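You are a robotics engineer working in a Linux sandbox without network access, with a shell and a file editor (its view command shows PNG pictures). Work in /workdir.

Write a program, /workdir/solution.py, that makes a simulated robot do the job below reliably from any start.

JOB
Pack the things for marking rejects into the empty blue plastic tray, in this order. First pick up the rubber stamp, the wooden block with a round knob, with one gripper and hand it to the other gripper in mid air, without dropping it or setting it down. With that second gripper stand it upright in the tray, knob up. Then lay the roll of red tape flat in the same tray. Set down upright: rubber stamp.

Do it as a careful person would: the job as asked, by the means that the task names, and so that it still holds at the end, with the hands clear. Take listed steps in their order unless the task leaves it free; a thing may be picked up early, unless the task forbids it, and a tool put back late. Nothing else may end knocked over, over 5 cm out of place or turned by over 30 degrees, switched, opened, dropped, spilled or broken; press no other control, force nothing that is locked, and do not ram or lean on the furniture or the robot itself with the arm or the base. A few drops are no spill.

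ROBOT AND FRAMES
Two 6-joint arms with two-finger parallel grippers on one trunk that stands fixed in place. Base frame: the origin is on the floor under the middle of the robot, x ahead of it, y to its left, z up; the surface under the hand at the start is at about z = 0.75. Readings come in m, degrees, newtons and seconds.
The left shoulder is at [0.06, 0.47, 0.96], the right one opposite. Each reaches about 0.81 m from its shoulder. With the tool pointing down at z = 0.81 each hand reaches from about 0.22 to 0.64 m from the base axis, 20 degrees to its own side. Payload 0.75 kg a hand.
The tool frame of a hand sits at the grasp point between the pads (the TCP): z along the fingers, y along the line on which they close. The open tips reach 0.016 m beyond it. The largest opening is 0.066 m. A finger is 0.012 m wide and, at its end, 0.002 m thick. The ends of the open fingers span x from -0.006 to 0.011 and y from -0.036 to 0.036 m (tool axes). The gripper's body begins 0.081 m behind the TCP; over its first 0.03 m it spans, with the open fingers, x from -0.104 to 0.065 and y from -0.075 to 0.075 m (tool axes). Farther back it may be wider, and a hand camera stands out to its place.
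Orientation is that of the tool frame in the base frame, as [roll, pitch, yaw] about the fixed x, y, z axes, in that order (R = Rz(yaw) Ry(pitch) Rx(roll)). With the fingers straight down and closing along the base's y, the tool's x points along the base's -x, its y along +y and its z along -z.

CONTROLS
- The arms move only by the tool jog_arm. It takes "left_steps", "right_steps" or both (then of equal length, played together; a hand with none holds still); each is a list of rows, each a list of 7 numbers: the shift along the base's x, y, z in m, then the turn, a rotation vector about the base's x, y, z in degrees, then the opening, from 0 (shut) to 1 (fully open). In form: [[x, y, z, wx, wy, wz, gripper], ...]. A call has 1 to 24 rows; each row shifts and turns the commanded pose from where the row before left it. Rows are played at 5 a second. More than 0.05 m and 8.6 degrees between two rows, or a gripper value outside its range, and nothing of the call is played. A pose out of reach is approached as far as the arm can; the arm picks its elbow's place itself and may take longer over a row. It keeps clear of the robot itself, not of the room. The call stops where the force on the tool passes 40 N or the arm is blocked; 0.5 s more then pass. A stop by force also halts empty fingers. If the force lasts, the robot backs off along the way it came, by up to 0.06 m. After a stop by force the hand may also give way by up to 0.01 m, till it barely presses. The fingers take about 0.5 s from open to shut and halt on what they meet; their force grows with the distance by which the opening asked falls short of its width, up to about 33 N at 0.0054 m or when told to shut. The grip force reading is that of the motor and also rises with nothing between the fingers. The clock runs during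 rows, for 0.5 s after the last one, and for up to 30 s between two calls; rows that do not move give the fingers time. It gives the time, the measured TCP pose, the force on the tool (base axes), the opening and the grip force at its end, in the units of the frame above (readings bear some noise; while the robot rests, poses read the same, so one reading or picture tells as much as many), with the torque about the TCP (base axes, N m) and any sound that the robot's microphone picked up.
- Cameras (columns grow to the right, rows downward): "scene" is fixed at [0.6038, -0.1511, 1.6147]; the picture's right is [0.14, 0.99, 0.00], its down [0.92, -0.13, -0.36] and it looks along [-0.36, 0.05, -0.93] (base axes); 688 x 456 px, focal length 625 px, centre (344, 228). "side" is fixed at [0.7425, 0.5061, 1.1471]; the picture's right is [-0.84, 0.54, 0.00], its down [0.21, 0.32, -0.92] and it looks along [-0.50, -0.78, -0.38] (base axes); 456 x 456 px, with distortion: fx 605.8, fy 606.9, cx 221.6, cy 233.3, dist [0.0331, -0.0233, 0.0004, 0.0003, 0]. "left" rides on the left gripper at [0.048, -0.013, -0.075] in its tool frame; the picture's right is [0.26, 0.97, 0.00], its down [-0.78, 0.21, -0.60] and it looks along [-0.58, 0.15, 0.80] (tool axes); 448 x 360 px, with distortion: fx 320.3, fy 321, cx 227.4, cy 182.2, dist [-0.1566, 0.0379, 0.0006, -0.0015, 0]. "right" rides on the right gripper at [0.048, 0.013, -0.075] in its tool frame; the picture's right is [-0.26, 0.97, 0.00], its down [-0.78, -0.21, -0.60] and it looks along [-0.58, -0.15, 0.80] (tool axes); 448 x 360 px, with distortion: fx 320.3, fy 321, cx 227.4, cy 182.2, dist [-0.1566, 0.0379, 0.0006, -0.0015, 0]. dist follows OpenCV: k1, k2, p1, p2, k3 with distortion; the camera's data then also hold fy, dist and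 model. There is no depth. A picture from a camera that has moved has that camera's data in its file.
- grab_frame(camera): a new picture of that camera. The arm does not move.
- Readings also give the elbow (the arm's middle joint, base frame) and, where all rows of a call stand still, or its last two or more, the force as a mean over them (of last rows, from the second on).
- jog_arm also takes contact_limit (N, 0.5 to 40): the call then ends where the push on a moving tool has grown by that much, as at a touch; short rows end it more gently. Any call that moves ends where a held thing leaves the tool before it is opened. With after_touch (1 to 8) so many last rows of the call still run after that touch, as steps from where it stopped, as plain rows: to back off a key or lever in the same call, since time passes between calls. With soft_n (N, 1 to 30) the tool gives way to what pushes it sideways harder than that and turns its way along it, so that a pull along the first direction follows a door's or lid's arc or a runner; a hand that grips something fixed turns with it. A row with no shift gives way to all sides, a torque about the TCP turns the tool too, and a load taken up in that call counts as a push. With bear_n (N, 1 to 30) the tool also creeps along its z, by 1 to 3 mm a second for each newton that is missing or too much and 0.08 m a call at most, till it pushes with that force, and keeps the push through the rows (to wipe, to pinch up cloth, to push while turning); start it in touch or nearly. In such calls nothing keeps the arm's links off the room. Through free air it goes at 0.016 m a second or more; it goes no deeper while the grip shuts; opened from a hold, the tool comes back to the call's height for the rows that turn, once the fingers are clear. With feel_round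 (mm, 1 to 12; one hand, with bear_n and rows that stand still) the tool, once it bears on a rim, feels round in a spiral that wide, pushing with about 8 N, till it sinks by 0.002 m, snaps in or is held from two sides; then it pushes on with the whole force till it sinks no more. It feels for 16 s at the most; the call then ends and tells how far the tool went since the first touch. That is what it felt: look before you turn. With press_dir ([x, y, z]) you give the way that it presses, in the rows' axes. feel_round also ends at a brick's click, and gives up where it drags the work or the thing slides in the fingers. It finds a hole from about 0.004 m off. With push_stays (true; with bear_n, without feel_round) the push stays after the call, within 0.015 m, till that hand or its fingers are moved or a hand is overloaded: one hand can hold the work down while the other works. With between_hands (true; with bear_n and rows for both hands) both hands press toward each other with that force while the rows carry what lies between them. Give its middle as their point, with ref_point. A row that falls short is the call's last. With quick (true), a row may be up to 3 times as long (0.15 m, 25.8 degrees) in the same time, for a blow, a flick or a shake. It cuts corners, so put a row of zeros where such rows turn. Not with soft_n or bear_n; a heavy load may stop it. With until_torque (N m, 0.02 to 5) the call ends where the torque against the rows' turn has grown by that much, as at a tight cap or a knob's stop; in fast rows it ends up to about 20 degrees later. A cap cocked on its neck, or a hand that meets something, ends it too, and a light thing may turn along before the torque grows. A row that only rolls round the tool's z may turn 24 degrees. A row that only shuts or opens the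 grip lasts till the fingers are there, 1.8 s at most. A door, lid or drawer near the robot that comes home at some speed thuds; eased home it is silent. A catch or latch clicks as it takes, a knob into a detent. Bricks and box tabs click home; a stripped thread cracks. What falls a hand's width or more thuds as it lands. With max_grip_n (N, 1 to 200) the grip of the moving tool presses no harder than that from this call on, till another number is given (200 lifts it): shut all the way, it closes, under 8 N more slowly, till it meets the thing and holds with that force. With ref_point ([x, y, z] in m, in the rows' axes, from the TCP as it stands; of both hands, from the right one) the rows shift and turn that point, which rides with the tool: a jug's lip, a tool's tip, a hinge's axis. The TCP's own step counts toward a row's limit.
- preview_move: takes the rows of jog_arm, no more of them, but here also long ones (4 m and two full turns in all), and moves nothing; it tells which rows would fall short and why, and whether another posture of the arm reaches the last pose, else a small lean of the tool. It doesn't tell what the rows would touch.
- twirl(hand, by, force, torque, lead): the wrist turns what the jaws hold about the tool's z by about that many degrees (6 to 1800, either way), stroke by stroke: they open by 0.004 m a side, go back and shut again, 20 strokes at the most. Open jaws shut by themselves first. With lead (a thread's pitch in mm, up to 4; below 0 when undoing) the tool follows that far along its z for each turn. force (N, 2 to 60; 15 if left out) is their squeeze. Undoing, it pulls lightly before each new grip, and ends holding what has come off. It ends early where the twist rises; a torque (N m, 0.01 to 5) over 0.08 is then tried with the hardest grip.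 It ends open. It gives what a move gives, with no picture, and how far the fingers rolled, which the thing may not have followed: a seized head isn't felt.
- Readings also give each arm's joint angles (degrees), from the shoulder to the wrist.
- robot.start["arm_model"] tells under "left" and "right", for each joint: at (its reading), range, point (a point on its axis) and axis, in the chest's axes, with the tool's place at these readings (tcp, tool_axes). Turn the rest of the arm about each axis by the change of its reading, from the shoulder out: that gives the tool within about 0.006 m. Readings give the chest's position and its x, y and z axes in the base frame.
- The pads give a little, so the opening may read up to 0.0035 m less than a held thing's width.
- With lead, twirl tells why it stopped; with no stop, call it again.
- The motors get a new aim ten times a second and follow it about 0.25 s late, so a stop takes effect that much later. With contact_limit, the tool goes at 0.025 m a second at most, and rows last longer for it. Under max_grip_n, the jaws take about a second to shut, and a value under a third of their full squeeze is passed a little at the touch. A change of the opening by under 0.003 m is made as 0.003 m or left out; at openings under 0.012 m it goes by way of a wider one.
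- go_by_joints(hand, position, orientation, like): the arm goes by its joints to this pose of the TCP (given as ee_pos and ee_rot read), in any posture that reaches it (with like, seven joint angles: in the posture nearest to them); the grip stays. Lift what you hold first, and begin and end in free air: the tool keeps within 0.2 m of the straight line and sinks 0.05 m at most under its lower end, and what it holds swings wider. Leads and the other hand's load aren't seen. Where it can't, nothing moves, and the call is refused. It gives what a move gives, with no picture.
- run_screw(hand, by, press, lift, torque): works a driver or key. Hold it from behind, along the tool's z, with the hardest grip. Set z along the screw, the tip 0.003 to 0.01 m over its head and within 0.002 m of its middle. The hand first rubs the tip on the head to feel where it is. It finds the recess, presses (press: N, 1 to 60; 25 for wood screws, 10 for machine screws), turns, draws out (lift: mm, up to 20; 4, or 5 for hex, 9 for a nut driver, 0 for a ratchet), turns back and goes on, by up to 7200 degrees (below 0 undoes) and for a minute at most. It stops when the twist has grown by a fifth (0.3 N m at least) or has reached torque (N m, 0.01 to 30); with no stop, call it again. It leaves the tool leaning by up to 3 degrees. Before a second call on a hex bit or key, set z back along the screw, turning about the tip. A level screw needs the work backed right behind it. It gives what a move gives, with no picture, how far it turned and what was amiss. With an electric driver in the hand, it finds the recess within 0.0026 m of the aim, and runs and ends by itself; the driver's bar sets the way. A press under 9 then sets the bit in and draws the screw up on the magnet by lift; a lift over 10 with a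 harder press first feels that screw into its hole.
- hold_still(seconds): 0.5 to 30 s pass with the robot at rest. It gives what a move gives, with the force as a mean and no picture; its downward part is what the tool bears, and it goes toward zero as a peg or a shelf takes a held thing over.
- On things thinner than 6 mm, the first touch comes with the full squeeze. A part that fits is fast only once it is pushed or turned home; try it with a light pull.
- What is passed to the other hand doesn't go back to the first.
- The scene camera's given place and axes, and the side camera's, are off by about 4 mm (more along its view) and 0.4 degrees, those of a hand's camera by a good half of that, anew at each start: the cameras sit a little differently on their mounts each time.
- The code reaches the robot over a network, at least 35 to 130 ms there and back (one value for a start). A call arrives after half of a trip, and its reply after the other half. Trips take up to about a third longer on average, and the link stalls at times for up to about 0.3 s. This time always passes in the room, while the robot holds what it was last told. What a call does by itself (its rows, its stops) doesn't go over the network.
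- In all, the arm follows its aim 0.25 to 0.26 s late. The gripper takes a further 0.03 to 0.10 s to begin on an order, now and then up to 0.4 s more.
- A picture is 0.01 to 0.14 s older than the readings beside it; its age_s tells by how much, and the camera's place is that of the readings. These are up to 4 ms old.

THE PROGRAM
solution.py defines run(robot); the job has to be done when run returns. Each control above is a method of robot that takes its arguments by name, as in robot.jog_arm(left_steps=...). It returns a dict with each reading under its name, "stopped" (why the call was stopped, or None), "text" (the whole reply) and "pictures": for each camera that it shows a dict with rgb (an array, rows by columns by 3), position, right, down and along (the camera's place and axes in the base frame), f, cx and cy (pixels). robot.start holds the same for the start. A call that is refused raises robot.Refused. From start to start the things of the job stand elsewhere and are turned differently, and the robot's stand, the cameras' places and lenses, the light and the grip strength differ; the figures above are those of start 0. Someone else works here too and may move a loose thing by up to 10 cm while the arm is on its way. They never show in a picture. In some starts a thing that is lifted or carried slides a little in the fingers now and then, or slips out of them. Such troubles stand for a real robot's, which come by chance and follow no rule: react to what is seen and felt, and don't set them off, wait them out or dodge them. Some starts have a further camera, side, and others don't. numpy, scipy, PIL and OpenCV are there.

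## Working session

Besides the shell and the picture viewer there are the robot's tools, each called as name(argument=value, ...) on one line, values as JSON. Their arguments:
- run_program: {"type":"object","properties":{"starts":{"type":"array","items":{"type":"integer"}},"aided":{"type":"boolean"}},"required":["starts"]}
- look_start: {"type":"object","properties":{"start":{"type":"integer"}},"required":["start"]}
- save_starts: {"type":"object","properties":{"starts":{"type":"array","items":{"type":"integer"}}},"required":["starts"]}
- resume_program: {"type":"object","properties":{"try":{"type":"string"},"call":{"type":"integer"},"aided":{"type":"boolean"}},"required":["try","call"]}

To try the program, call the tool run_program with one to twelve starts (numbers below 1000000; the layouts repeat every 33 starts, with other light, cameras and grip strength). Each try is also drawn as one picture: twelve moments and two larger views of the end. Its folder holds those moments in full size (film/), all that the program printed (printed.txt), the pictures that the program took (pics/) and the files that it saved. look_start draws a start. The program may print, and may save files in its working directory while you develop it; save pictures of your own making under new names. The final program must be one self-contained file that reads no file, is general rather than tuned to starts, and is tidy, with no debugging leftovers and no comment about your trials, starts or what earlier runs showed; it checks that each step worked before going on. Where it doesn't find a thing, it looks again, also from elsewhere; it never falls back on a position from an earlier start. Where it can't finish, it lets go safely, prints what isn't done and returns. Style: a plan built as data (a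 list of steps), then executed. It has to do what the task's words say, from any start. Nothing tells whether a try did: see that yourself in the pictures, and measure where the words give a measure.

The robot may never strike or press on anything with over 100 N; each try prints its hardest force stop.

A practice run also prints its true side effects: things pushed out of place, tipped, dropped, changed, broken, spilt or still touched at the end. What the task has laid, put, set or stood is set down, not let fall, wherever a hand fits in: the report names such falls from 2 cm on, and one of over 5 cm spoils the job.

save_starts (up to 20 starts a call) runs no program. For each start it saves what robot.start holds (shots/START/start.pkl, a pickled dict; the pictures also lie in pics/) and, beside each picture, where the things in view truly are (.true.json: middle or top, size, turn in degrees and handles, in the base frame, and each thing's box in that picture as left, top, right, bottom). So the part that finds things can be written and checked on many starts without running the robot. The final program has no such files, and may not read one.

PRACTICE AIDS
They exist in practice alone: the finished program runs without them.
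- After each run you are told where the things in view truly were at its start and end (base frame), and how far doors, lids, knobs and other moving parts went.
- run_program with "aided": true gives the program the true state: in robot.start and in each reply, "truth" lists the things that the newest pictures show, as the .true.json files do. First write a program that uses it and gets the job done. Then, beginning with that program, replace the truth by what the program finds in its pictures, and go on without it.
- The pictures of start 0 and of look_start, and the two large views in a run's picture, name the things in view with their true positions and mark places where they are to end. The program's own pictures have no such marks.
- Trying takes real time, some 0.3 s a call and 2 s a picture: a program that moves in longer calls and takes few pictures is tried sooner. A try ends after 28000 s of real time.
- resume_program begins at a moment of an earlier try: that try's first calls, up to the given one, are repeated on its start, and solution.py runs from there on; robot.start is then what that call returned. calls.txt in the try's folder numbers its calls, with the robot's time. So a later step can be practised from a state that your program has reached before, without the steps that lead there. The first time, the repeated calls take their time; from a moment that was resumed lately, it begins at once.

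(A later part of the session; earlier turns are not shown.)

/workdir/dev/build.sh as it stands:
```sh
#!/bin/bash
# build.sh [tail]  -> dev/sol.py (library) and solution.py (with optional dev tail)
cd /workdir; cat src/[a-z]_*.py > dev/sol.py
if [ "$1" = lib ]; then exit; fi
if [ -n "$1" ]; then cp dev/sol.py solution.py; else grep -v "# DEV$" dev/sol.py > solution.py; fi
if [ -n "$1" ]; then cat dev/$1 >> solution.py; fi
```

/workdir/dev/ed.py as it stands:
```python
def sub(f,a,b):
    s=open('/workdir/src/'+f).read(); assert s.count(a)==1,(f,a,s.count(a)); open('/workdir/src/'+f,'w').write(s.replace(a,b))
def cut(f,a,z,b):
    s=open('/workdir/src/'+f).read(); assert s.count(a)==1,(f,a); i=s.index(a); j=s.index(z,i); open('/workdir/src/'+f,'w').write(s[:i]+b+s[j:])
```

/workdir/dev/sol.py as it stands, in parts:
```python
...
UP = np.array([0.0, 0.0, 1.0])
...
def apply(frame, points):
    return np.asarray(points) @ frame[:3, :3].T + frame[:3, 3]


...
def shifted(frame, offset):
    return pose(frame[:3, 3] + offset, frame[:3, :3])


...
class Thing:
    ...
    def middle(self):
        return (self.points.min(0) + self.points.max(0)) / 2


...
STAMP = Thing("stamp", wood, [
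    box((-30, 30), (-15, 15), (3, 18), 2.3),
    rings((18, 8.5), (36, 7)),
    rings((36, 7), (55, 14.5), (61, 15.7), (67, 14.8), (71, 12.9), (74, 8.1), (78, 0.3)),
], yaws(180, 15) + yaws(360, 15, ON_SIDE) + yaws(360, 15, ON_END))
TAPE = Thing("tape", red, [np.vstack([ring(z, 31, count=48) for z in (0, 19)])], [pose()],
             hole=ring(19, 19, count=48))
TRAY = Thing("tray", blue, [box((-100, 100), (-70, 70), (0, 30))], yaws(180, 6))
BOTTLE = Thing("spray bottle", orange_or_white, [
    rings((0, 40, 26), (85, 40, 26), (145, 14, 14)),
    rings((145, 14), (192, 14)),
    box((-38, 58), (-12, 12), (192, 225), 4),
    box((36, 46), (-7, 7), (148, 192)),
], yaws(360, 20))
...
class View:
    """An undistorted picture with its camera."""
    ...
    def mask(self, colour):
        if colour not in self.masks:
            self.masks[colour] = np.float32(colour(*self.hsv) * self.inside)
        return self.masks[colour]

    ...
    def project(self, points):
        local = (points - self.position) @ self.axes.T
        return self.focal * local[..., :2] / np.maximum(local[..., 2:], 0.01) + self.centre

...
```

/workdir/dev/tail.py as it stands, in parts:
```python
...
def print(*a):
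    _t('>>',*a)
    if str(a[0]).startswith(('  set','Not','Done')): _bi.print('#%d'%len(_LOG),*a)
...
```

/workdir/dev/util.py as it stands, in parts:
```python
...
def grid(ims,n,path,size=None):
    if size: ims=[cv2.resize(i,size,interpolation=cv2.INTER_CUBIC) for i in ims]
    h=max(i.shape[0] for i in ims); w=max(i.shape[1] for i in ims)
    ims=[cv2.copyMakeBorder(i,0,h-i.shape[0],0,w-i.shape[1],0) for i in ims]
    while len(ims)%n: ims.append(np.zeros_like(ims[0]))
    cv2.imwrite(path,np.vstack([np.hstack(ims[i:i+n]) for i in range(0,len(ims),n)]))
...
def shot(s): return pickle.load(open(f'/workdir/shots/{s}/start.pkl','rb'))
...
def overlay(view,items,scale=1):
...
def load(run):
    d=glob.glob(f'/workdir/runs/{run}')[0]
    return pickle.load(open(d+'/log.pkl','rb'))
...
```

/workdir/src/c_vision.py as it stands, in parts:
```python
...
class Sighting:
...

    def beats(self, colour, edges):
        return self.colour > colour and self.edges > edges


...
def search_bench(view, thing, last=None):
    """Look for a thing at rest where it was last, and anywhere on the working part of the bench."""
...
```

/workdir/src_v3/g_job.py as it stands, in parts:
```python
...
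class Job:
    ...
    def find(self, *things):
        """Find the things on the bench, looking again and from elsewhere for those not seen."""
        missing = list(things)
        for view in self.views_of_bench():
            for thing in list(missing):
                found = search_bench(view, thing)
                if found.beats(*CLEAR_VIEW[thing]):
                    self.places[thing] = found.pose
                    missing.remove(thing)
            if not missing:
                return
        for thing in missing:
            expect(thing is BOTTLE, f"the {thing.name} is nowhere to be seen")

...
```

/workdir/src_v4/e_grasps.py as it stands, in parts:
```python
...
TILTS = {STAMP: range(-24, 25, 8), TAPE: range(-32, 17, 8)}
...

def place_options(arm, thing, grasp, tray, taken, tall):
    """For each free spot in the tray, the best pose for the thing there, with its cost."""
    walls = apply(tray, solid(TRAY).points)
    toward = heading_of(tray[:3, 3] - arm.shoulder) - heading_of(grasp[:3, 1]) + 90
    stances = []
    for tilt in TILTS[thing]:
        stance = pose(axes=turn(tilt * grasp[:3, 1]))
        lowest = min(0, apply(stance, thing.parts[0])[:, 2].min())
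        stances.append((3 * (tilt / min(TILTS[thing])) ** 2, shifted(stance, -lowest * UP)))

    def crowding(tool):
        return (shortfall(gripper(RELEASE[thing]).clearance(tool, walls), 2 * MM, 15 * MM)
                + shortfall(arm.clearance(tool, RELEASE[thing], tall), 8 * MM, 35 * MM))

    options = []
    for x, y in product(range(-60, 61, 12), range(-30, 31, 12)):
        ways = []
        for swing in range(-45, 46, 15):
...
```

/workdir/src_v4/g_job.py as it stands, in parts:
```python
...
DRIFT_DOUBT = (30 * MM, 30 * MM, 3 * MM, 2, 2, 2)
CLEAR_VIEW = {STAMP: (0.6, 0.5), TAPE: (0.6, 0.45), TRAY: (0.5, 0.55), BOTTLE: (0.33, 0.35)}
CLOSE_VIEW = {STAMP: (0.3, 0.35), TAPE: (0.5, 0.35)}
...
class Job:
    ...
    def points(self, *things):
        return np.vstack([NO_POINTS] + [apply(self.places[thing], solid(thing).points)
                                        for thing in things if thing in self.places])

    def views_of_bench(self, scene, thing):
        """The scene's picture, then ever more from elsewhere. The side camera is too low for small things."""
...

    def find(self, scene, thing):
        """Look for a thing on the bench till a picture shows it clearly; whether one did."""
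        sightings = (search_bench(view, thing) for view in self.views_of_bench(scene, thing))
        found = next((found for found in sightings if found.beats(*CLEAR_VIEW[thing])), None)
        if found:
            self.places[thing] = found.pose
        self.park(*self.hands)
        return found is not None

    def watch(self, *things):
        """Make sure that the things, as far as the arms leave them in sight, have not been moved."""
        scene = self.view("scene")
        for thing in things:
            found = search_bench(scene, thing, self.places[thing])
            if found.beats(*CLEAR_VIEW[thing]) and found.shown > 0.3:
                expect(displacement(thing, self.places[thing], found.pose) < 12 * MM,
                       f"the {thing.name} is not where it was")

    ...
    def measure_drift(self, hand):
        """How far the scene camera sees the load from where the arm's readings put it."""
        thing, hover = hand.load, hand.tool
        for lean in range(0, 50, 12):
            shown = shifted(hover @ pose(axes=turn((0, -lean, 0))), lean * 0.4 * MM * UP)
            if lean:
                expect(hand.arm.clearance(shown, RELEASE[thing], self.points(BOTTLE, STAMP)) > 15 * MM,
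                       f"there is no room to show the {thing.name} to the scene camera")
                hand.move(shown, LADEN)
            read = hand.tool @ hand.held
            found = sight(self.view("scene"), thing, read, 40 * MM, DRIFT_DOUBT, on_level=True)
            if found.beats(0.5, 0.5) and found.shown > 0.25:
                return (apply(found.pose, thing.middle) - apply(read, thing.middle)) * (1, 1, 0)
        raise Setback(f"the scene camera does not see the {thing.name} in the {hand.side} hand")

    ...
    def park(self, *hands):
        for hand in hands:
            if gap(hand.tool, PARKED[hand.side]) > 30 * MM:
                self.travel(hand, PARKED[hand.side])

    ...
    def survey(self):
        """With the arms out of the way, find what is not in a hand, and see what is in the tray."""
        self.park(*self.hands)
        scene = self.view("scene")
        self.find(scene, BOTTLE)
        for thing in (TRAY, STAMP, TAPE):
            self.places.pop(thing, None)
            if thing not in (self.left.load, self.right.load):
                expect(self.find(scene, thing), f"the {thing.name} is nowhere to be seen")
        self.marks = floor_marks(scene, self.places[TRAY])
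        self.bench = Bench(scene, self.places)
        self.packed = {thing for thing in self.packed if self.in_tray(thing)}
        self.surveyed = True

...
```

```bash
cd /workdir/dev; python3 - <<'E'
from ed import *
sub('g_job.py','CLEAR_VIEW = {STAMP: (0.6, 0.5),','CLEAR_VIEW = {STAMP: (0.45, 0.68),')
cut('g_job.py','    def find(self','    def watch(','''    def find(self, scene, thing):
        """Look for a thing on the bench till a picture shows it clearly; whether one did."""
        last = self.places.get(thing)
        sightings = (search_bench(view, thing, last) for view in self.views_of_bench(scene, thing))
        found = next((found for found in sightings if found.beats(*CLEAR_VIEW[thing])), None)
        if found:
            self.places[thing] = found.pose
        self.park(*self.hands)
        return found is not None

''')
sub('g_job.py','''            self.places.pop(thing, None)
''','')
sub('e_grasps.py','''        stances.append((3 * (tilt / min(TILTS[thing])) ** 2, shifted(stance, -lowest * UP)))
''','''        if rights_itself(thing, stance):
            stances.append((3 * (tilt / min(TILTS[thing])) ** 2, shifted(stance, -lowest * UP)))
''')
sub('e_grasps.py','''def place_options(''','''def rights_itself(thing, where):
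    """Whether the thing, let go at this tilt, is sure to settle on its foot."""
    overhang = thing.middle[2] * np.abs(where[2, :2]) / where[2, 2]
    return np.all(overhang < 0.6 * thing.points.max(0)[:2])


def place_options(''')
E
./build.sh lib; export OMP_NUM_THREADS=1; python3 t_scene.py right STAMP,TAPE,TRAY 'list(range(0,40))'; python3 t_scene.py left STAMP,TAPE,TRAY 'list(range(0,40))'
```

```text
6 tray FALSE e65 c0.75 e0.79 s0.28 up1.0; 26 tray FALSE e67 c0.61 e0.87 s0.19 up1.0; 
tape 34 err [12.83 19.92 21.53] yaw [0. 0.] c [0.76 0.78 0.91] e [0.66 0.69 0.81] t 0.1
stamp 34 err [13.53 21.8  28.7 ] yaw [1.87 8.78] c [0.55 0.69 0.9 ] e [0.69 0.71 0.8 ] t 2.3
tray 8 err [30.46 45.38 49.21] yaw [ 2.91 86.89] c [0.57 0.58 0.65] e [0.57 0.58 0.84] t 1.3

tray 40 err [12.97 28.33 38.85] yaw [1.07 6.99] c [0.81 0.83 0.88] e [0.66 0.73 0.87] t 1.7
tape 10 err [22.06 36.61 38.78] yaw [0. 0.] c [0.72 0.77 0.85] e [0.65 0.66 0.75] t 0.1
stamp 1 err [7.65 7.65 7.65] yaw [2.11 2.11] c [0.59 0.59 0.59] e [0.78 0.78 0.78] t 3.0
```

```bash
cd /workdir/dev; for r in ../runs/018*; do echo -n "$(basename $r): "; grep -E "SEE.*search scene tray" $r/trace.txt | sed -E 's/.* d\[ *([-0-9.]+) +([-0-9.]+) .*(c[-0-9.]+) (e[0-9.]+) (s[0-9.]+).*/\3\4\5/' | tr '\n' ' ' | sed 's/0\././g'; echo; done; for r in ../runs/018*; do echo -n "$(basename $r): "; grep -E "SEE.*search scene (stamp|tape)" $r/trace.txt | sed -E 's/.*scene (..)[a-z]* .*(c[-0-9.]+) (e[0-9.]+) (s[0-9.]+).*/\1:\2\3\4/' | tr '\n' ' ' | sed 's/0\././g' | cut -c1-230; echo; done
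```

```text
018_start111882: c.84e.95s1.00 c.87e.92s.96 c.67e.92s.63 c.68e.92s.63 c.81e.91s1.00 c.81e.90s1.00 c.69e.82s.76 c.69e.78s.72 c.78e.95s1.00 
018_start150: c.95e.92s.84 c.95e.92s.84 c.70e.80s.54 c.54e.86s.50 c.88e.92s.84 c.88e.92s.84 c.73e.82s.72 c.67e.86s.62 c.75e.92s.83 
018_start30: c.94e.94s.91 c.95e.94s.91 c.66e.87s.51 c.60e.89s.53 c.87e.94s.90 c.87e.94s.90 c.72e.87s.79 c.68e.90s.71 c.75e.94s.89 
018_start31415: c.84e.95s1.00 c.81e.82s.88 c.70e.87s.68 c.68e.85s.65 c.83e.94s1.00 c.83e.94s1.00 c.84e.94s1.00 c.77e.90s.88 c.74e.90s.80 c.77e.93s.99 
018_start359: c.90e.82s1.00 c.69e.66s.47 c.61e.69s.70 c.57e.72s.56 c.82e.80s.99 c.81e.76s.98 c.68e.59s.56 c.65e.80s.56 c.72e.80s.98 
018_start512310: c.93e.61s1.00 c.90e.87s.75 c.83e.74s.79 c.72e.87s.63 c.85e.62s.99 c.85e.61s.99 c.74e.80s.43 c.66e.83s.52 c.74e.62s.99 
018_start66: c.93e.89s1.00 c.92e.87s.93 c.66e.83s.57 c.63e.76s.52 c.85e.87s.99 c.85e.86s.99 c.68e.79s.51 c.65e.88s.57 c.74e.90s.98 
018_start75: c.93e.84s.98 c.83e.86s.94 c.74e.93s.75 c.57e.84s.66 c.85e.84s.97 c.84e.84s.97 c.72e.84s.87 c.69e.84s.82 c.72e.86s.96 
018_start777777: c.66e.74s1.00 c.62e.76s1.00 c.68e.80s.63 c.69e.79s.63 c.72e.76s1.00 c.72e.76s1.00 c.72e.76s1.00 c.72e.76s1.00 c.72e.76s1.00 c.72e.76s1.00 c.72e.76s1.00 
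018_start87: c.94e.94s.89 c.92e.89s.89 c.80e.90s.67 c.73e.88s.65 c.86e.94s.89 c.86e.94s.89 c.71e.89s.57 c.68e.84s.60 c.74e.94s.88 
018_start111882: st:c.83e.88s.96 ta:c.87e.92s.94 st:c.86e.88s.95 st:c.68e.90s.99 ta:c.86e.92s.94 ta:c.85e.88s.80 st:c.67e.88s.99 st:c.81e.89s.97 st:c.69e.90s1.00 ta:c.69e.89s1.00 

018_start150: st:c.97e.90s.94 ta:c.93e.88s.97 st:c.98e.90s.94 st:c.90e.84s.76 ta:c.93e.88s.97 ta:c.94e.88s.98 st:c.90e.82s.75 st:c.92e.82s.74 st:c.92e.83s.74 ta:c.80e.90s1.00 

018_start30: st:c.97e.90s.97 ta:c.92e.94s.98 st:c.97e.90s.96 st:c.94e.91s.92 ta:c.92e.94s.98 ta:c.93e.94s.99 st:c.94e.91s.92 st:c.95e.91s.91 st:c.94e.91s.92 ta:c.83e.94s1.00 

018_start31415: st:c.89e.90s.95 ta:c.89e.93s.94 st:c.93e.90s.95 st:c.83e.90s.98 ta:c.88e.93s.93 ta:c.92e.93s.97 st:c.83e.90s.98 ta:c.89e.94s.93 ta:c.92e.94s.96 st:c.82e.90s.98 st:c.85e.90s.98 st:c.83e.90s.98 ta:c.69e.78s1.00 

018_start359: st:c.93e.85s.90 ta:c.89e.90s.98 st:c.63e.64s.26 st:c.85e.85s.88 ta:c.89e.90s.98 ta:c.63e.68s.39 st:c.85e.86s.88 st:c.55e.47s.96 st:c.86e.86s.88 ta:c.67e.85s1.00 

018_start512310: st:c.95e.90s.96 ta:c.92e.87s.97 st:c.68e.69s.21 st:c.91e.90s.90 ta:c.92e.87s.97 ta:c.00e.36s.00 st:c.90e.89s.90 st:c.55e.47s.62 st:c.92e.90s.91 ta:c.72e.74s1.00 

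018_start66: st:c.92e.87s.91 ta:c.91e.91s.98 st:c.92e.86s.92 st:c.87e.87s.87 ta:c.91e.91s.98 ta:c.00e.15s.00 st:c.87e.87s.88 st:c.64e.63s.24 st:c.87e.87s.87 ta:c.69e.86s1.00 

018_start75: st:c.97e.90s.95 ta:c.91e.94s.98 st:c.96e.90s.94 st:c.92e.90s.91 ta:c.91e.94s.97 ta:c.91e.94s.98 st:c.92e.90s.91 st:c.95e.90s.88 st:c.93e.91s.90 ta:c.78e.78s1.00 

018_start777777: st:c.78e.87s.96 ta:c.86e.92s.95 st:c.87e.87s.95 st:c.70e.54s.99 ta:c.86e.92s.95 st:c.69e.54s.99 ta:c.86e.92s.95 st:c.70e.53s.99 ta:c.86e.92s.95 st:c.69e.54s.99 ta:c.86e.92s.95 st:c.70e.53s.99 ta:c.86e.92s.95 st:c.70e.54s.99 ta:c.8

018_start87: st:c.97e.90s.94 ta:c.92e.90s.97 st:c.97e.90s.94 st:c.93e.91s.93 ta:c.91e.92s.96 ta:c.93e.93s.98 st:c.93e.90s.93 st:c.76e.85s.42 st:c.93e.91s.94 ta:c.86e.94s1.00 
```

```bash
cd /workdir/dev; cat > t_dbg.py <<'E'
from util import *
import sol
from sol import *
out=[]
for run,i in (('018_start512310',1),('018_start359',1)):
    L,S,st=load(run); s=S[i]; v=View(L[s['call']][2]['pictures']['scene'])
    a=overlay(v,[(TRAY,s['pose'])],3); c=(v.project(apply(s['pose'],TRAY.middle))*3).astype(int)
    m=cv2.resize(cv2.cvtColor(np.uint8(v.mask(blue)*255),8),None,fx=3,fy=3)
    out+=[x[max(0,c[1]-230):c[1]+230,max(0,c[0]-300):c[0]+300] for x in (a,m)]
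grid(out,2,'a.png')
E
python3 t_dbg.py
```

```text
(no output)
```

View /workdir/dev/a.png

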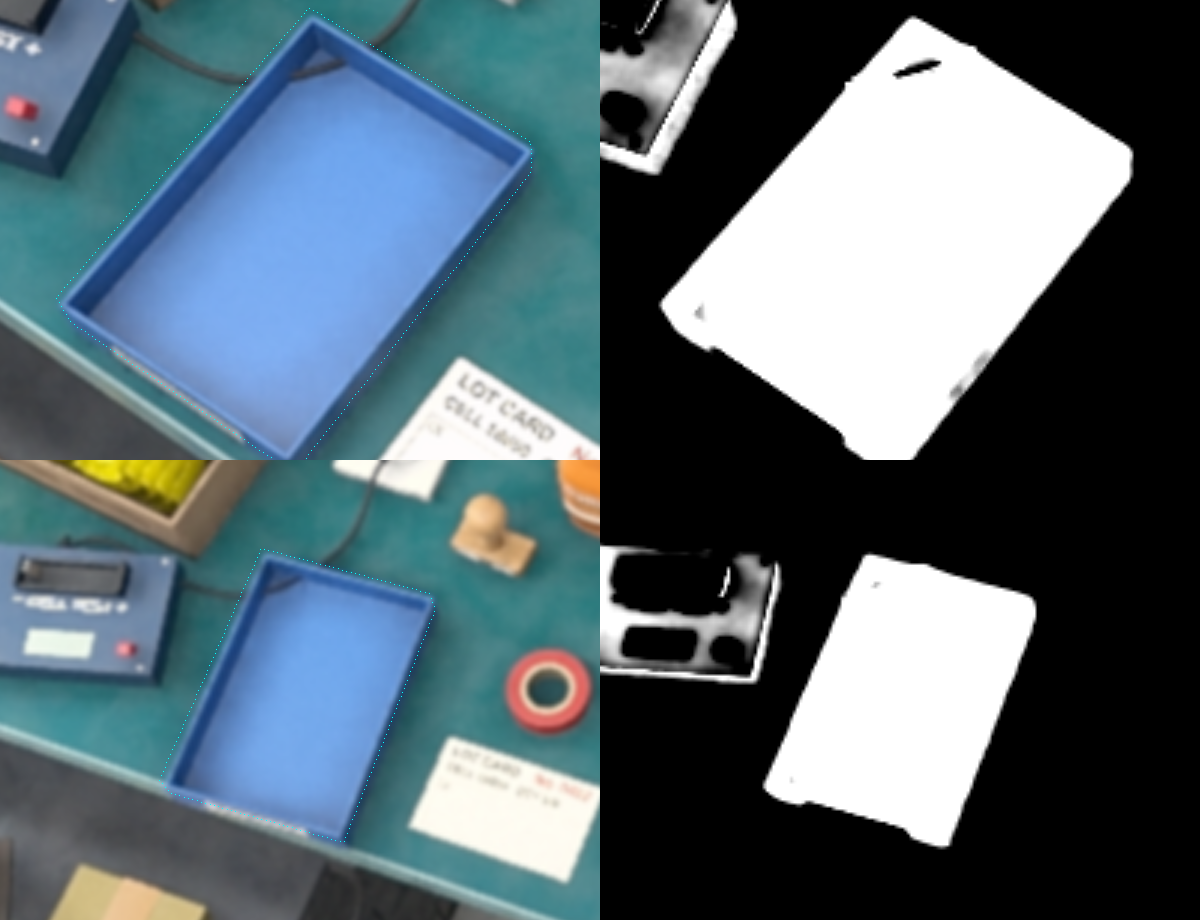

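```bash
cd /workdir/dev; python3 - <<'E'
from ed import *
sub('c_vision.py','''    def beats(self, colour, edges):
        return self.colour > colour and self.edges > edges
''','''    def beats(self, colour, edges, shown=0.0):
        return self.colour > colour and self.edges > edges and self.shown > shown
''')
sub('g_job.py','CLEAR_VIEW = {STAMP: (0.45, 0.68), TAPE: (0.6, 0.45), TRAY: (0.5, 0.55), BOTTLE: (0.33, 0.35)}','CLEAR_VIEW = {STAMP: (0.45, 0.68, 0.3), TAPE: (0.55, 0.45, 0.3), TRAY: (0.5, 0.5, 0.4), BOTTLE: (0.33, 0.35)}')
sub('g_job.py',"if found.beats(*CLEAR_VIEW[thing]) and found.shown > 0.3:","if found.beats(*CLEAR_VIEW[thing]):")
sub('g_job.py',"if found.beats(0.5, 0.5) and found.shown > 0.25:","if found.beats(0.5, 0.5, 0.25):")
E
grep -E "^   #|>>" ../runs/018_start30/trace.txt | cut -c1-75 | sed -n '1,140p' | awk '{printf "%s | ", $0} NR%2==0 {print ""}' | sed 's/  */ /g' | cut -c1-170 | head -70
```

```text
>> find the things on the bench | #1 l n1 d[ 0 0 10] w[-1 -1 0] g1.00 -> [395.7 134.8 960.4] F[ 2 -1 -6] | 
 #2 l n1 d[0 0 4] w[0 0 0] g1.00 -> [395.7 134.5 962.4] F[ 11 -11 0] op | #3 l n10 d[-96 136 88] w[ -6 -14 -40] g1.00 -> [ 303.7 266.6 1064.2] F | 
 #4 l n1 d[ -4 3 -14] w[ 2 -1 0] g1.00 -> [ 298.4 271.8 1050.8] F[11 | #5 r n1 d[-1 -1 9] w[ 1 -1 0] g1.00 -> [ 374.9 -186.3 994.8] F[12 12 | 
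 #6 r n1 d[0 0 4] w[0 0 0] g1.00 -> [ 374.3 -186.7 996.5] F[11 10 0] op | #7 r n10 d[ -94 -143 74] w[ 3 -10 30] g1.00 -> [ 283.7 -327.1 1082.9 | 
>> pick up the stamp with the right hand | >> cost 0.8 | 
 #9 r n17 d[ 176 187 -213] w[ -8 -42 -75] g1.00 -> [ 452.6 -145.6 867.6 | #12 r n7 d[ 27 -19 -25] w[ 1 -2 -1] g1.00 -> [ 479.5 -162.7 844.7] F[-6 | 
 #13 r n1 d[ 0 -2 -2] w[0 0 0] g1.00 -> [ 480.8 -163.1 844. ] F[3 5 4] o | #15 r n5 d[ 14 -16 -18] w[0 0 0] g1.00 -> [ 495.4 -178.2 829.1] F[1 4 5 | 
 #16 r n1 d[-1 -1 -3] w[0 0 0] g1.00 -> [ 495.2 -180. 826.3] F[1 2 5] o | #18 r n5 d[ 13 -14 -16] w[ 0 0 -1] g1.00 -> [ 506.7 -195.2 809. ] F[-6 | 
 #20 r n1 d[3 0 1] w[1 0 0] g1.00 -> [ 510.2 -196.4 807.3] F[-3 -1 3] o | #21 r n1 d[-1 1 3] w[0 0 0] g1.00 -> [ 510.2 -196.5 807.1] F[-4 -5 2 | 
 #22 r n1 d[-1 2 3] w[0 0 0] g1.00 -> [ 509.5 -196.9 807.4] F[-6 -8 0 | #23 r n3 d[0 0 0] w[0 0 0] g0.00 -> [ 508.7 -196.4 807.3] F[ 0 -1 1] o | 
 #24 r n1 d[ 2 2 11] w[ 1 -1 0] g0.00 -> [ 508.4 -196.5 807.5] F[-3 -4 | #25 r n1 d[1 1 4] w[0 0 0] g0.00 -> [ 508.8 -195.8 808.2] F[-3 -3 -7] o | 
 #26 r n1 d[1 1 4] w[0 0 0] g0.00 -> [ 509.6 -194.9 810.1] F[-1 -2 -8] o | #27 r n9 d[-1 -2 62] w[0 0 0] g0.00 -> [ 511. -193.3 873. ] F[ 0 -1 -9 | 
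>> hand the stamp to the left hand | >> cost 0.2 | 
 #30 r n18 d[-82 37 4] w[ 1 29 87] g0.00 -> [ 427.2 -154.1 883.7] F[ | #31 r n1 d[ 2 -3 -6] w[ 0 -4 1] g0.00 -> [ 432.5 -156.5 880.5] F[14 10 | 
 #32 r n20 d[-85 36 1] w[ 18 -10 101] g0.00 -> [ 348.7 -121.7 897.1] | #33 r n1 d[ -2 2 -15] w[-1 -2 0] g0.00 -> [ 348.5 -118.5 886.4] F[3 | 
 #35 l n3 d[0 0 0] w[0 0 0] g0.85 -> [ 296. 273.2 1052.1] F[-2 4 -5] o | #36 l n16 d[ 45 -307 -137] w[-17 -23 -51] g0.85 -> [339.5 -27.2 912.8] | 
 #38 l n7 d[ 8 -30 -30] w[ 0 -3 -1] g0.85 -> [347.8 -58.3 881.7] F[-8 12 | #40 l n6 d[ 5 -22 -22] w[ 0 -1 0] g0.85 -> [353. -79.9 858.3] F[-9 15 | 
 #42 l n5 d[ 4 -17 -17] w[0 0 0] g0.85 -> [357.3 -98.2 840.8] F[-10 17 | #44 l n3 d[0 0 0] w[0 0 0] g0.00 -> [356. -99.1 839.1] F[-5 8 4] op28 | 
 #45 r n3 d[0 0 0] w[0 0 0] g0.67 -> [ 347.1 -119.4 882.1] F[-5 -3 2] o | #46 r n1 d[1 1 9] w[ 1 -1 0] g0.67 -> [ 347. -119.3 882.1] F[ 6 3 -3 | 
 #47 r n1 d[1 0 4] w[0 0 0] g0.67 -> [ 346.6 -119.1 882. ] F[ 4 2 -6] o | #48 r n1 d[1 0 4] w[0 0 0] g0.67 -> [ 346.7 -118.7 883.2] F[ 7 4 -7] o | 
 #49 r n1 d[1 0 4] w[0 0 0] g0.67 -> [ 347.3 -118.3 887.3] F[11 6 -6] o | #50 r n2 d[ 9 -11 10] w[0 1 0] g0.67 -> [ 353.3 -127.6 895.3] F[-2 1 | 
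 #51 r n8 d[ 22 -25 37] w[0 0 0] g0.67 -> [ 378.8 -151.1 932.6] F[-1 0 | #52 r n22 d[ -99 -179 137] w[ -36 13 -111] g0.67 -> [ 284.3 -328.1 10 | 
 #53 r n1 d[ -4 -2 -12] w[ 3 -1 -2] g0.67 -> [ 279.8 -329.4 1076.3] F[9 | >> stand the stamp in the tray | 
>> cost 0.8 | #56 l n15 d[187 120 8] w[-6 17 32] g0.00 -> [542.4 19.5 848.2] F[-18 | 
 #59 l n1 d[ 3 -4 -4] w[-1 0 -1] g0.00 -> [543.8 16.9 844. ] F[-17 12 | #62 l n6 d[ 1 -1 -32] w[0 0 0] g0.00 -> [546.6 16. 812.5] F[-12 9 | 
 #63 l n5 d[ -2 0 -21] w[0 0 0] g0.00 -> [547.1 15.2 794.6] F[0 1 5] o | #64 l n2 d[ 0 0 -3] w[0 0 0] g0.00 -> [545.9 14.1 791.8] F[-1 1 5] o | 
 #65 l n2 d[ 0 0 -3] w[0 0 0] g0.00 -> [546. 14.3 788.3] F[-4 2 5] o | #66 l n2 d[ 0 0 -3] w[0 0 0] g0.00 -> [545.8 14.4 784.9] F[-4 3 6] o | 
 #67 l n2 d[ 0 0 -3] w[0 0 0] g0.00 -> [544.8 15.4 778.1] F[-14 12 7 | #68 l n2 d[ 0 0 -3] w[0 0 0] g0.00 -> [546.3 15.6 777.7] F[-5 4 6] o | 
 #69 l n2 d[ 0 0 -3] w[0 0 0] g0.00 -> [546.5 15. 776.5] F[0 1 4] op28 | #70 l n2 d[ 0 0 -3] w[0 0 0] g0.00 -> [546. 14.9 773.6] F[0 0 5] op28 | 
 #71 l n2 d[ 0 0 -3] w[0 0 0] g0.00 -> [546. 15.3 770.5] F[-2 2 6] o | #72 l n2 d[ 0 0 -3] w[0 0 0] g0.00 -> [545.7 15.1 768.7] F[-16 13 9 | 
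 #73 l n2 d[ 0 0 -3] w[0 0 0] g0.00 -> [546.2 14.7 768.4] F[-12 10 10 | #74 l n2 d[ 0 0 -3] w[0 0 0] g0.00 -> [547.1 13.9 768.2] F[-16 12 13 | 
 #75 l n2 d[0 0 5] w[0 0 0] g0.00 -> [547.1 13.8 768.1] F[-7 5 7] op28 | >> touch True [ 2.2 -1.9 -1.5] | 
 #77 l n3 d[0 0 0] w[0 0 0] g0.67 -> [545.3 11.6 768.9] F[-4 2 6] op43 | #78 l n1 d[ 3 -2 14] w[-1 -1 0] g0.67 -> [545.4 11.3 769.2] F[ 0 -1 0 | 
 #79 l n1 d[ 1 -1 6] w[0 0 0] g0.67 -> [545.4 11.7 769.2] F[ 2 -4 -3] o | #80 l n1 d[ 1 -1 6] w[0 0 0] g0.67 -> [546.2 12.6 769.2] F[12 -8 -6] o | 
 #81 l n1 d[ 1 -1 6] w[0 0 0] g0.67 -> [546.5 12.3 769.8] F[ 4 -3 -7] o | #82 l n1 d[ 1 -1 6] w[0 0 0] g0.67 -> [546.9 13. 770.4] F[ 4 -3 -9] o | 
 #83 l n1 d[ 1 -1 6] w[0 0 0] g0.67 -> [548.4 12.5 775.1] F[-2 0 -8] o | #84 l n2 d[-3 -1 14] w[0 0 0] g0.67 -> [548.8 11.9 791. ] F[ 7 -4 -10 | 
 #85 l n8 d[ 0 0 50] w[0 0 0] g0.67 -> [550.1 10.2 838. ] F[-1 1 -9] o | #86 l n5 d[-20 35 44] w[0 0 0] g0.67 -> [533.2 39. 893. ] F[ 17 -15 | 
 #87 l n16 d[-233 231 157] w[22 18 19] g0.67 -> [ 305.5 268. 1074.1] | #88 l n1 d[ -6 2 -24] w[0 2 0] g0.67 -> [ 299.7 272.2 1050.2] F[ 10 - | 
>> spot [-48. -6.] miss [-0. -2.] drift [-3. 6. 0.] | >> pick up the tape | 
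>> cost 1.3 | #90 r n3 d[0 0 0] w[0 0 0] g1.00 -> [ 278.4 -330.9 1076.1] F[4 2 2] op66 | 
 #91 r n15 d[ 112 203 -221] w[ 5 -12 -18] g1.00 -> [ 386.6 -133.3 853. | #94 r n7 d[ 24 4 -39] w[ 1 -1 0] g1.00 -> [ 408.9 -127.3 813.2] F[ - | 
 #95 r n1 d[ 1 -2 1] w[0 0 0] g1.00 -> [ 411.2 -127.7 813.5] F[-1 1 3 | #96 r n3 d[0 0 0] w[0 0 0] g0.52 -> [ 412. -126.9 813.8] F[1 4 4] op34 | 
 #98 r n5 d[ 9 1 -23] w[-1 -1 -1] g0.52 -> [ 418.5 -130.2 791.5] F[-9 | #99 r n1 d[ 2 4 -1] w[0 0 0] g0.52 -> [ 422.8 -127.3 790.6] F[ -7 -10 | 
 #101 r n5 d[ 9 3 -22] w[0 0 0] g0.52 -> [ 430.1 -121.6 768.2] F[-11 | #102 r n1 d[ 2 -3 0] w[0 0 0] g0.52 -> [ 432.2 -122.9 768.5] F[-10 -11 | 
 #104 r n3 d[0 0 0] w[0 0 0] g0.00 -> [ 432.6 -122.4 768.6] F[-10 -12 | #105 r n1 d[ 3 3 11] w[ 1 -1 0] g0.00 -> [ 433. -122.7 768.6] F[-3 - | 
 #106 r n1 d[1 1 4] w[0 0 0] g0.00 -> [ 433.5 -122.6 769.1] F[ 2 0 -5] | #107 r n1 d[1 1 4] w[0 0 0] g0.00 -> [ 433.3 -122.6 769.2] F[ 0 2 -8] | 
 #108 r n1 d[1 1 4] w[0 0 0] g0.00 -> [ 433.8 -122.2 770.5] F[-1 -2 -9] | #109 r n9 d[-1 0 63] w[0 0 0] g0.00 -> [ 435.2 -121.4 833.7] F[ 0 -1 | 
>> lay the tape in the tray | >> cost 0.8 | 
 #113 r n12 d[ 14 159 67] w[ 4 -4 36] g0.00 -> [454.9 40.6 917.6] F[-14 | #114 r n1 d[ -5 -3 -17] w[-2 0 0] g0.00 -> [449.9 39.6 906.2] F[3 3 | 
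 #115 r n6 d[ 21 22 -56] w[0 0 0] g0.00 -> [466.7 58.5 844.4] F[-17 -20 | #118 r n1 d[10 2 8] w[-2 1 0] g0.00 -> [476. 61.4 852.9] F[-19 -23 | 
 #121 r n6 d[ 0 -1 -34] w[-1 1 0] g0.00 -> [477.5 61.3 819.6] F[-17 | #122 r n5 d[ -2 -1 -21] w[0 0 0] g0.00 -> [477.2 60.4 801. ] F[5 5 4] | 
 #123 r n2 d[ 0 0 -3] w[0 0 0] g0.00 -> [477.3 60.5 799.1] F[5 5 5] op1 | #124 r n2 d[ 0 0 -3] w[0 0 0] g0.00 -> [476.9 60.3 794.7] F[4 4 4] op1 | 
 #125 r n2 d[ 0 0 -3] w[0 0 0] g0.00 -> [477. 60.5 792.1] F[1 0 4] op1 | #126 r n2 d[ 0 0 -3] w[0 0 0] g0.00 -> [476.9 60.6 789.8] F[1 1 5] op1 | 
 #127 r n2 d[ 0 0 -3] w[0 0 0] g0.00 -> [476.9 60.4 786.6] F[2 2 5] op1 | #128 r n2 d[ 0 0 -3] w[0 0 0] g0.00 -> [476.8 60.7 783.5] F[3 4 4] op1 | 
 #129 r n2 d[ 0 0 -3] w[0 0 0] g0.00 -> [477. 60.6 780.6] F[1 0 4] op1 | #130 r n2 d[ 0 0 -3] w[0 0 0] g0.00 -> [476.5 60.5 777.7] F[1 1 5] op1 | 
 #131 r n2 d[ 0 0 -3] w[0 0 0] g0.00 -> [476.7 60.6 774.5] F[2 2 6] op1 | #132 r n2 d[ 0 0 -3] w[0 0 0] g0.00 -> [476.4 60.3 771.5] F[-4 -4 7] | 
 #133 r n2 d[ 0 0 -3] w[0 0 0] g0.00 -> [477.1 60.7 771.7] F[0 0 8] op1 | #134 r n2 d[ 0 0 -3] w[0 0 0] g0.00 -> [477.6 61.2 771.8] F[ 0 -1 9] | 
 #135 r n2 d[ 0 0 -3] w[0 0 0] g0.00 -> [477.7 61.7 771.8] F[-15 -21 1 | #136 r n2 d[0 0 5] w[0 0 0] g0.00 -> [477.8 62. 771.9] F[-18 -23 8] | 
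>> touch True [ 2. 1.3 -4.7] | #138 r n3 d[0 0 0] w[0 0 0] g0.52 -> [477.3 63. 772. ] F[-11 -14 0] | 
 #139 r n1 d[ 2 3 14] w[ 1 -1 0] g0.52 -> [477.4 62.1 771.8] F[1 2 1] | #140 r n1 d[1 1 6] w[0 0 0] g0.52 -> [477.5 62.2 772. ] F[-13 -17 0] | 
 #141 r n1 d[1 1 6] w[0 0 0] g0.52 -> [477.7 62.4 772.1] F[12 14 -4] op3 | #142 r n1 d[1 1 6] w[0 0 0] g0.52 -> [477. 62.2 771.9] F[10 14 -6] op3 | 
 #143 r n1 d[1 1 6] w[0 0 0] g0.52 -> [477.2 63. 772.7] F[ 2 4 -7] op3 | #144 r n1 d[1 1 6] w[0 0 0] g0.52 -> [478. 63.2 775.5] F[ 5 7 -8] op3 | 
 #145 r n2 d[-1 0 17] w[0 0 0] g0.52 -> [477.9 63.6 791.5] F[ 0 0 -8] | #146 r n8 d[ 0 0 50] w[0 0 0] g0.52 -> [479.8 66.4 840.1] F[-2 -1 -9] | 
 #147 r n22 d[-200 -396 230] w[-12 15 -17] g0.52 -> [ 289.6 -320.3 1107 | #148 r n2 d[-10 -10 -37] w[-2 2 0] g0.52 -> [ 277.1 -330.6 1071.7] F[9 | 
>> spot [36. 18.] miss [-1. 1.] drift [-6. 3. 0.] | >> Done: the stamp stands in the tray and the tape lies beside it. | 
```

```bash
cd /workdir/dev; cat > mkfault.py <<'E'
# mkfault.py "{start:(kind,hand,thing,k,f),...}" -> fault.py (tail with injected faults)
from util import *
import sys
F=eval(sys.argv[1])
key={tuple(np.round(shot(s)['pictures']['scene']['position'],3)):f for s,f in F.items()}
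open('fault.py','w').write(open('tail.py').read()+'''
_F=%r
class _Faulty:
    def __init__(s,r):
        s._r=r; s.start=r.start; s.Refused=r.Refused; s.op={'left':.066,'right':.066}; s.count=0; s.frames=0
        s.f=_F.get(tuple(float(x) for x in np.round(r.start['pictures']['scene']['position'],3))); _bi.print('FAULT',s.f)
    def hold_still(s,**k): return s._r.hold_still(**k)
    def grab_frame(s,**k):
        r=s._r.grab_frame(**k)
        if s.f and s.f[0]=='blind' and k['camera']=='scene':
            s.frames+=1
            if s.frames in s.f[1]:
                p=r['pictures']['scene']; rgb=p['rgb'].copy(); hsv=cv2.cvtColor(rgb,cv2.COLOR_RGB2HSV); h=hsv[...,0].astype(int)*2
                m=np.uint8(((h<60)|(h>330)|((h>203)&(h<245)&s.f[2]))&(hsv[...,1]>50)); rgb[cv2.dilate(m,np.ones((5,5),np.uint8))>0]=90; p['rgb']=rgb
        return r
    def jog_arm(s,**k):
        (key,rows),=k.items(); h=key[:-6]; f=s.f
        held='stamp' if .022<s.op[h]<.034 else 'tape' if .008<s.op[h]<.021 else None
        if f and f[0]!='blind' and (h,held)==f[1:3] and rows[0][6]==0 and len(rows)>=8:
            s.count+=1
            if s.count==f[3]:
                n=max(1,min(len(rows)-1,int(f[4]*len(rows)))); s._r.jog_arm(**{key:rows[:n]}); z=[0.]*6
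                if f[0]=='drop': s._r.jog_arm(**{key:[z+[.8]]*4}); s._r.jog_arm(**{key:[z+[0.]]*3})
                if f[0]=='tip':
                    r=s._r.hold_still(seconds=.5); R=Rotation.from_euler('xyz',r[h+'_ee_rot'],degrees=True).as_matrix(); w=[float(x) for x in R[:,2]*f[5]/10]
                    s._r.jog_arm(**{key:[[0.,0.,0.]+w+[0.]]*10}); s._r.jog_arm(**{key:[z+[.9]]*4}); s._r.jog_arm(**{key:[[0.,0.,0.]+[-x for x in w]+[0.]]*10})
                if f[0]=='slide':
                    r=s._r.jog_arm(**{key:[z+[(s.op[h]+f[5])/.066]]*1}); r=s._r.jog_arm(**{key:[z+[0.]]*3})
                k={key:rows[n:]}
        r=s._r.jog_arm(**k); s.op[h]=r[h+'_opening']; return r
_run2=run
def run(robot): _run2(_Faulty(robot))
'''%{tuple(float(x) for x in k):v for k,v in key.items()})
E
python3 mkfault.py "{1:('drop','right','stamp',1,.7),2:('drop','right','stamp',2,.8),3:('drop','left','stamp',1,.25),4:('drop','left','stamp',1,1),5:('drop','right','tape',1,1),6:('drop','right','tape',2,.5),7:('drop','right','tape',2,1),8:('blind',(1,),True),9:('tip','right','stamp',1,.8,70),11:('tip','right','stamp',1,.8,-70)}"; ./build.sh fault.py; python3 -c "import ast;ast.parse(open('../solution.py').read())"
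```

```text
(no output)
```

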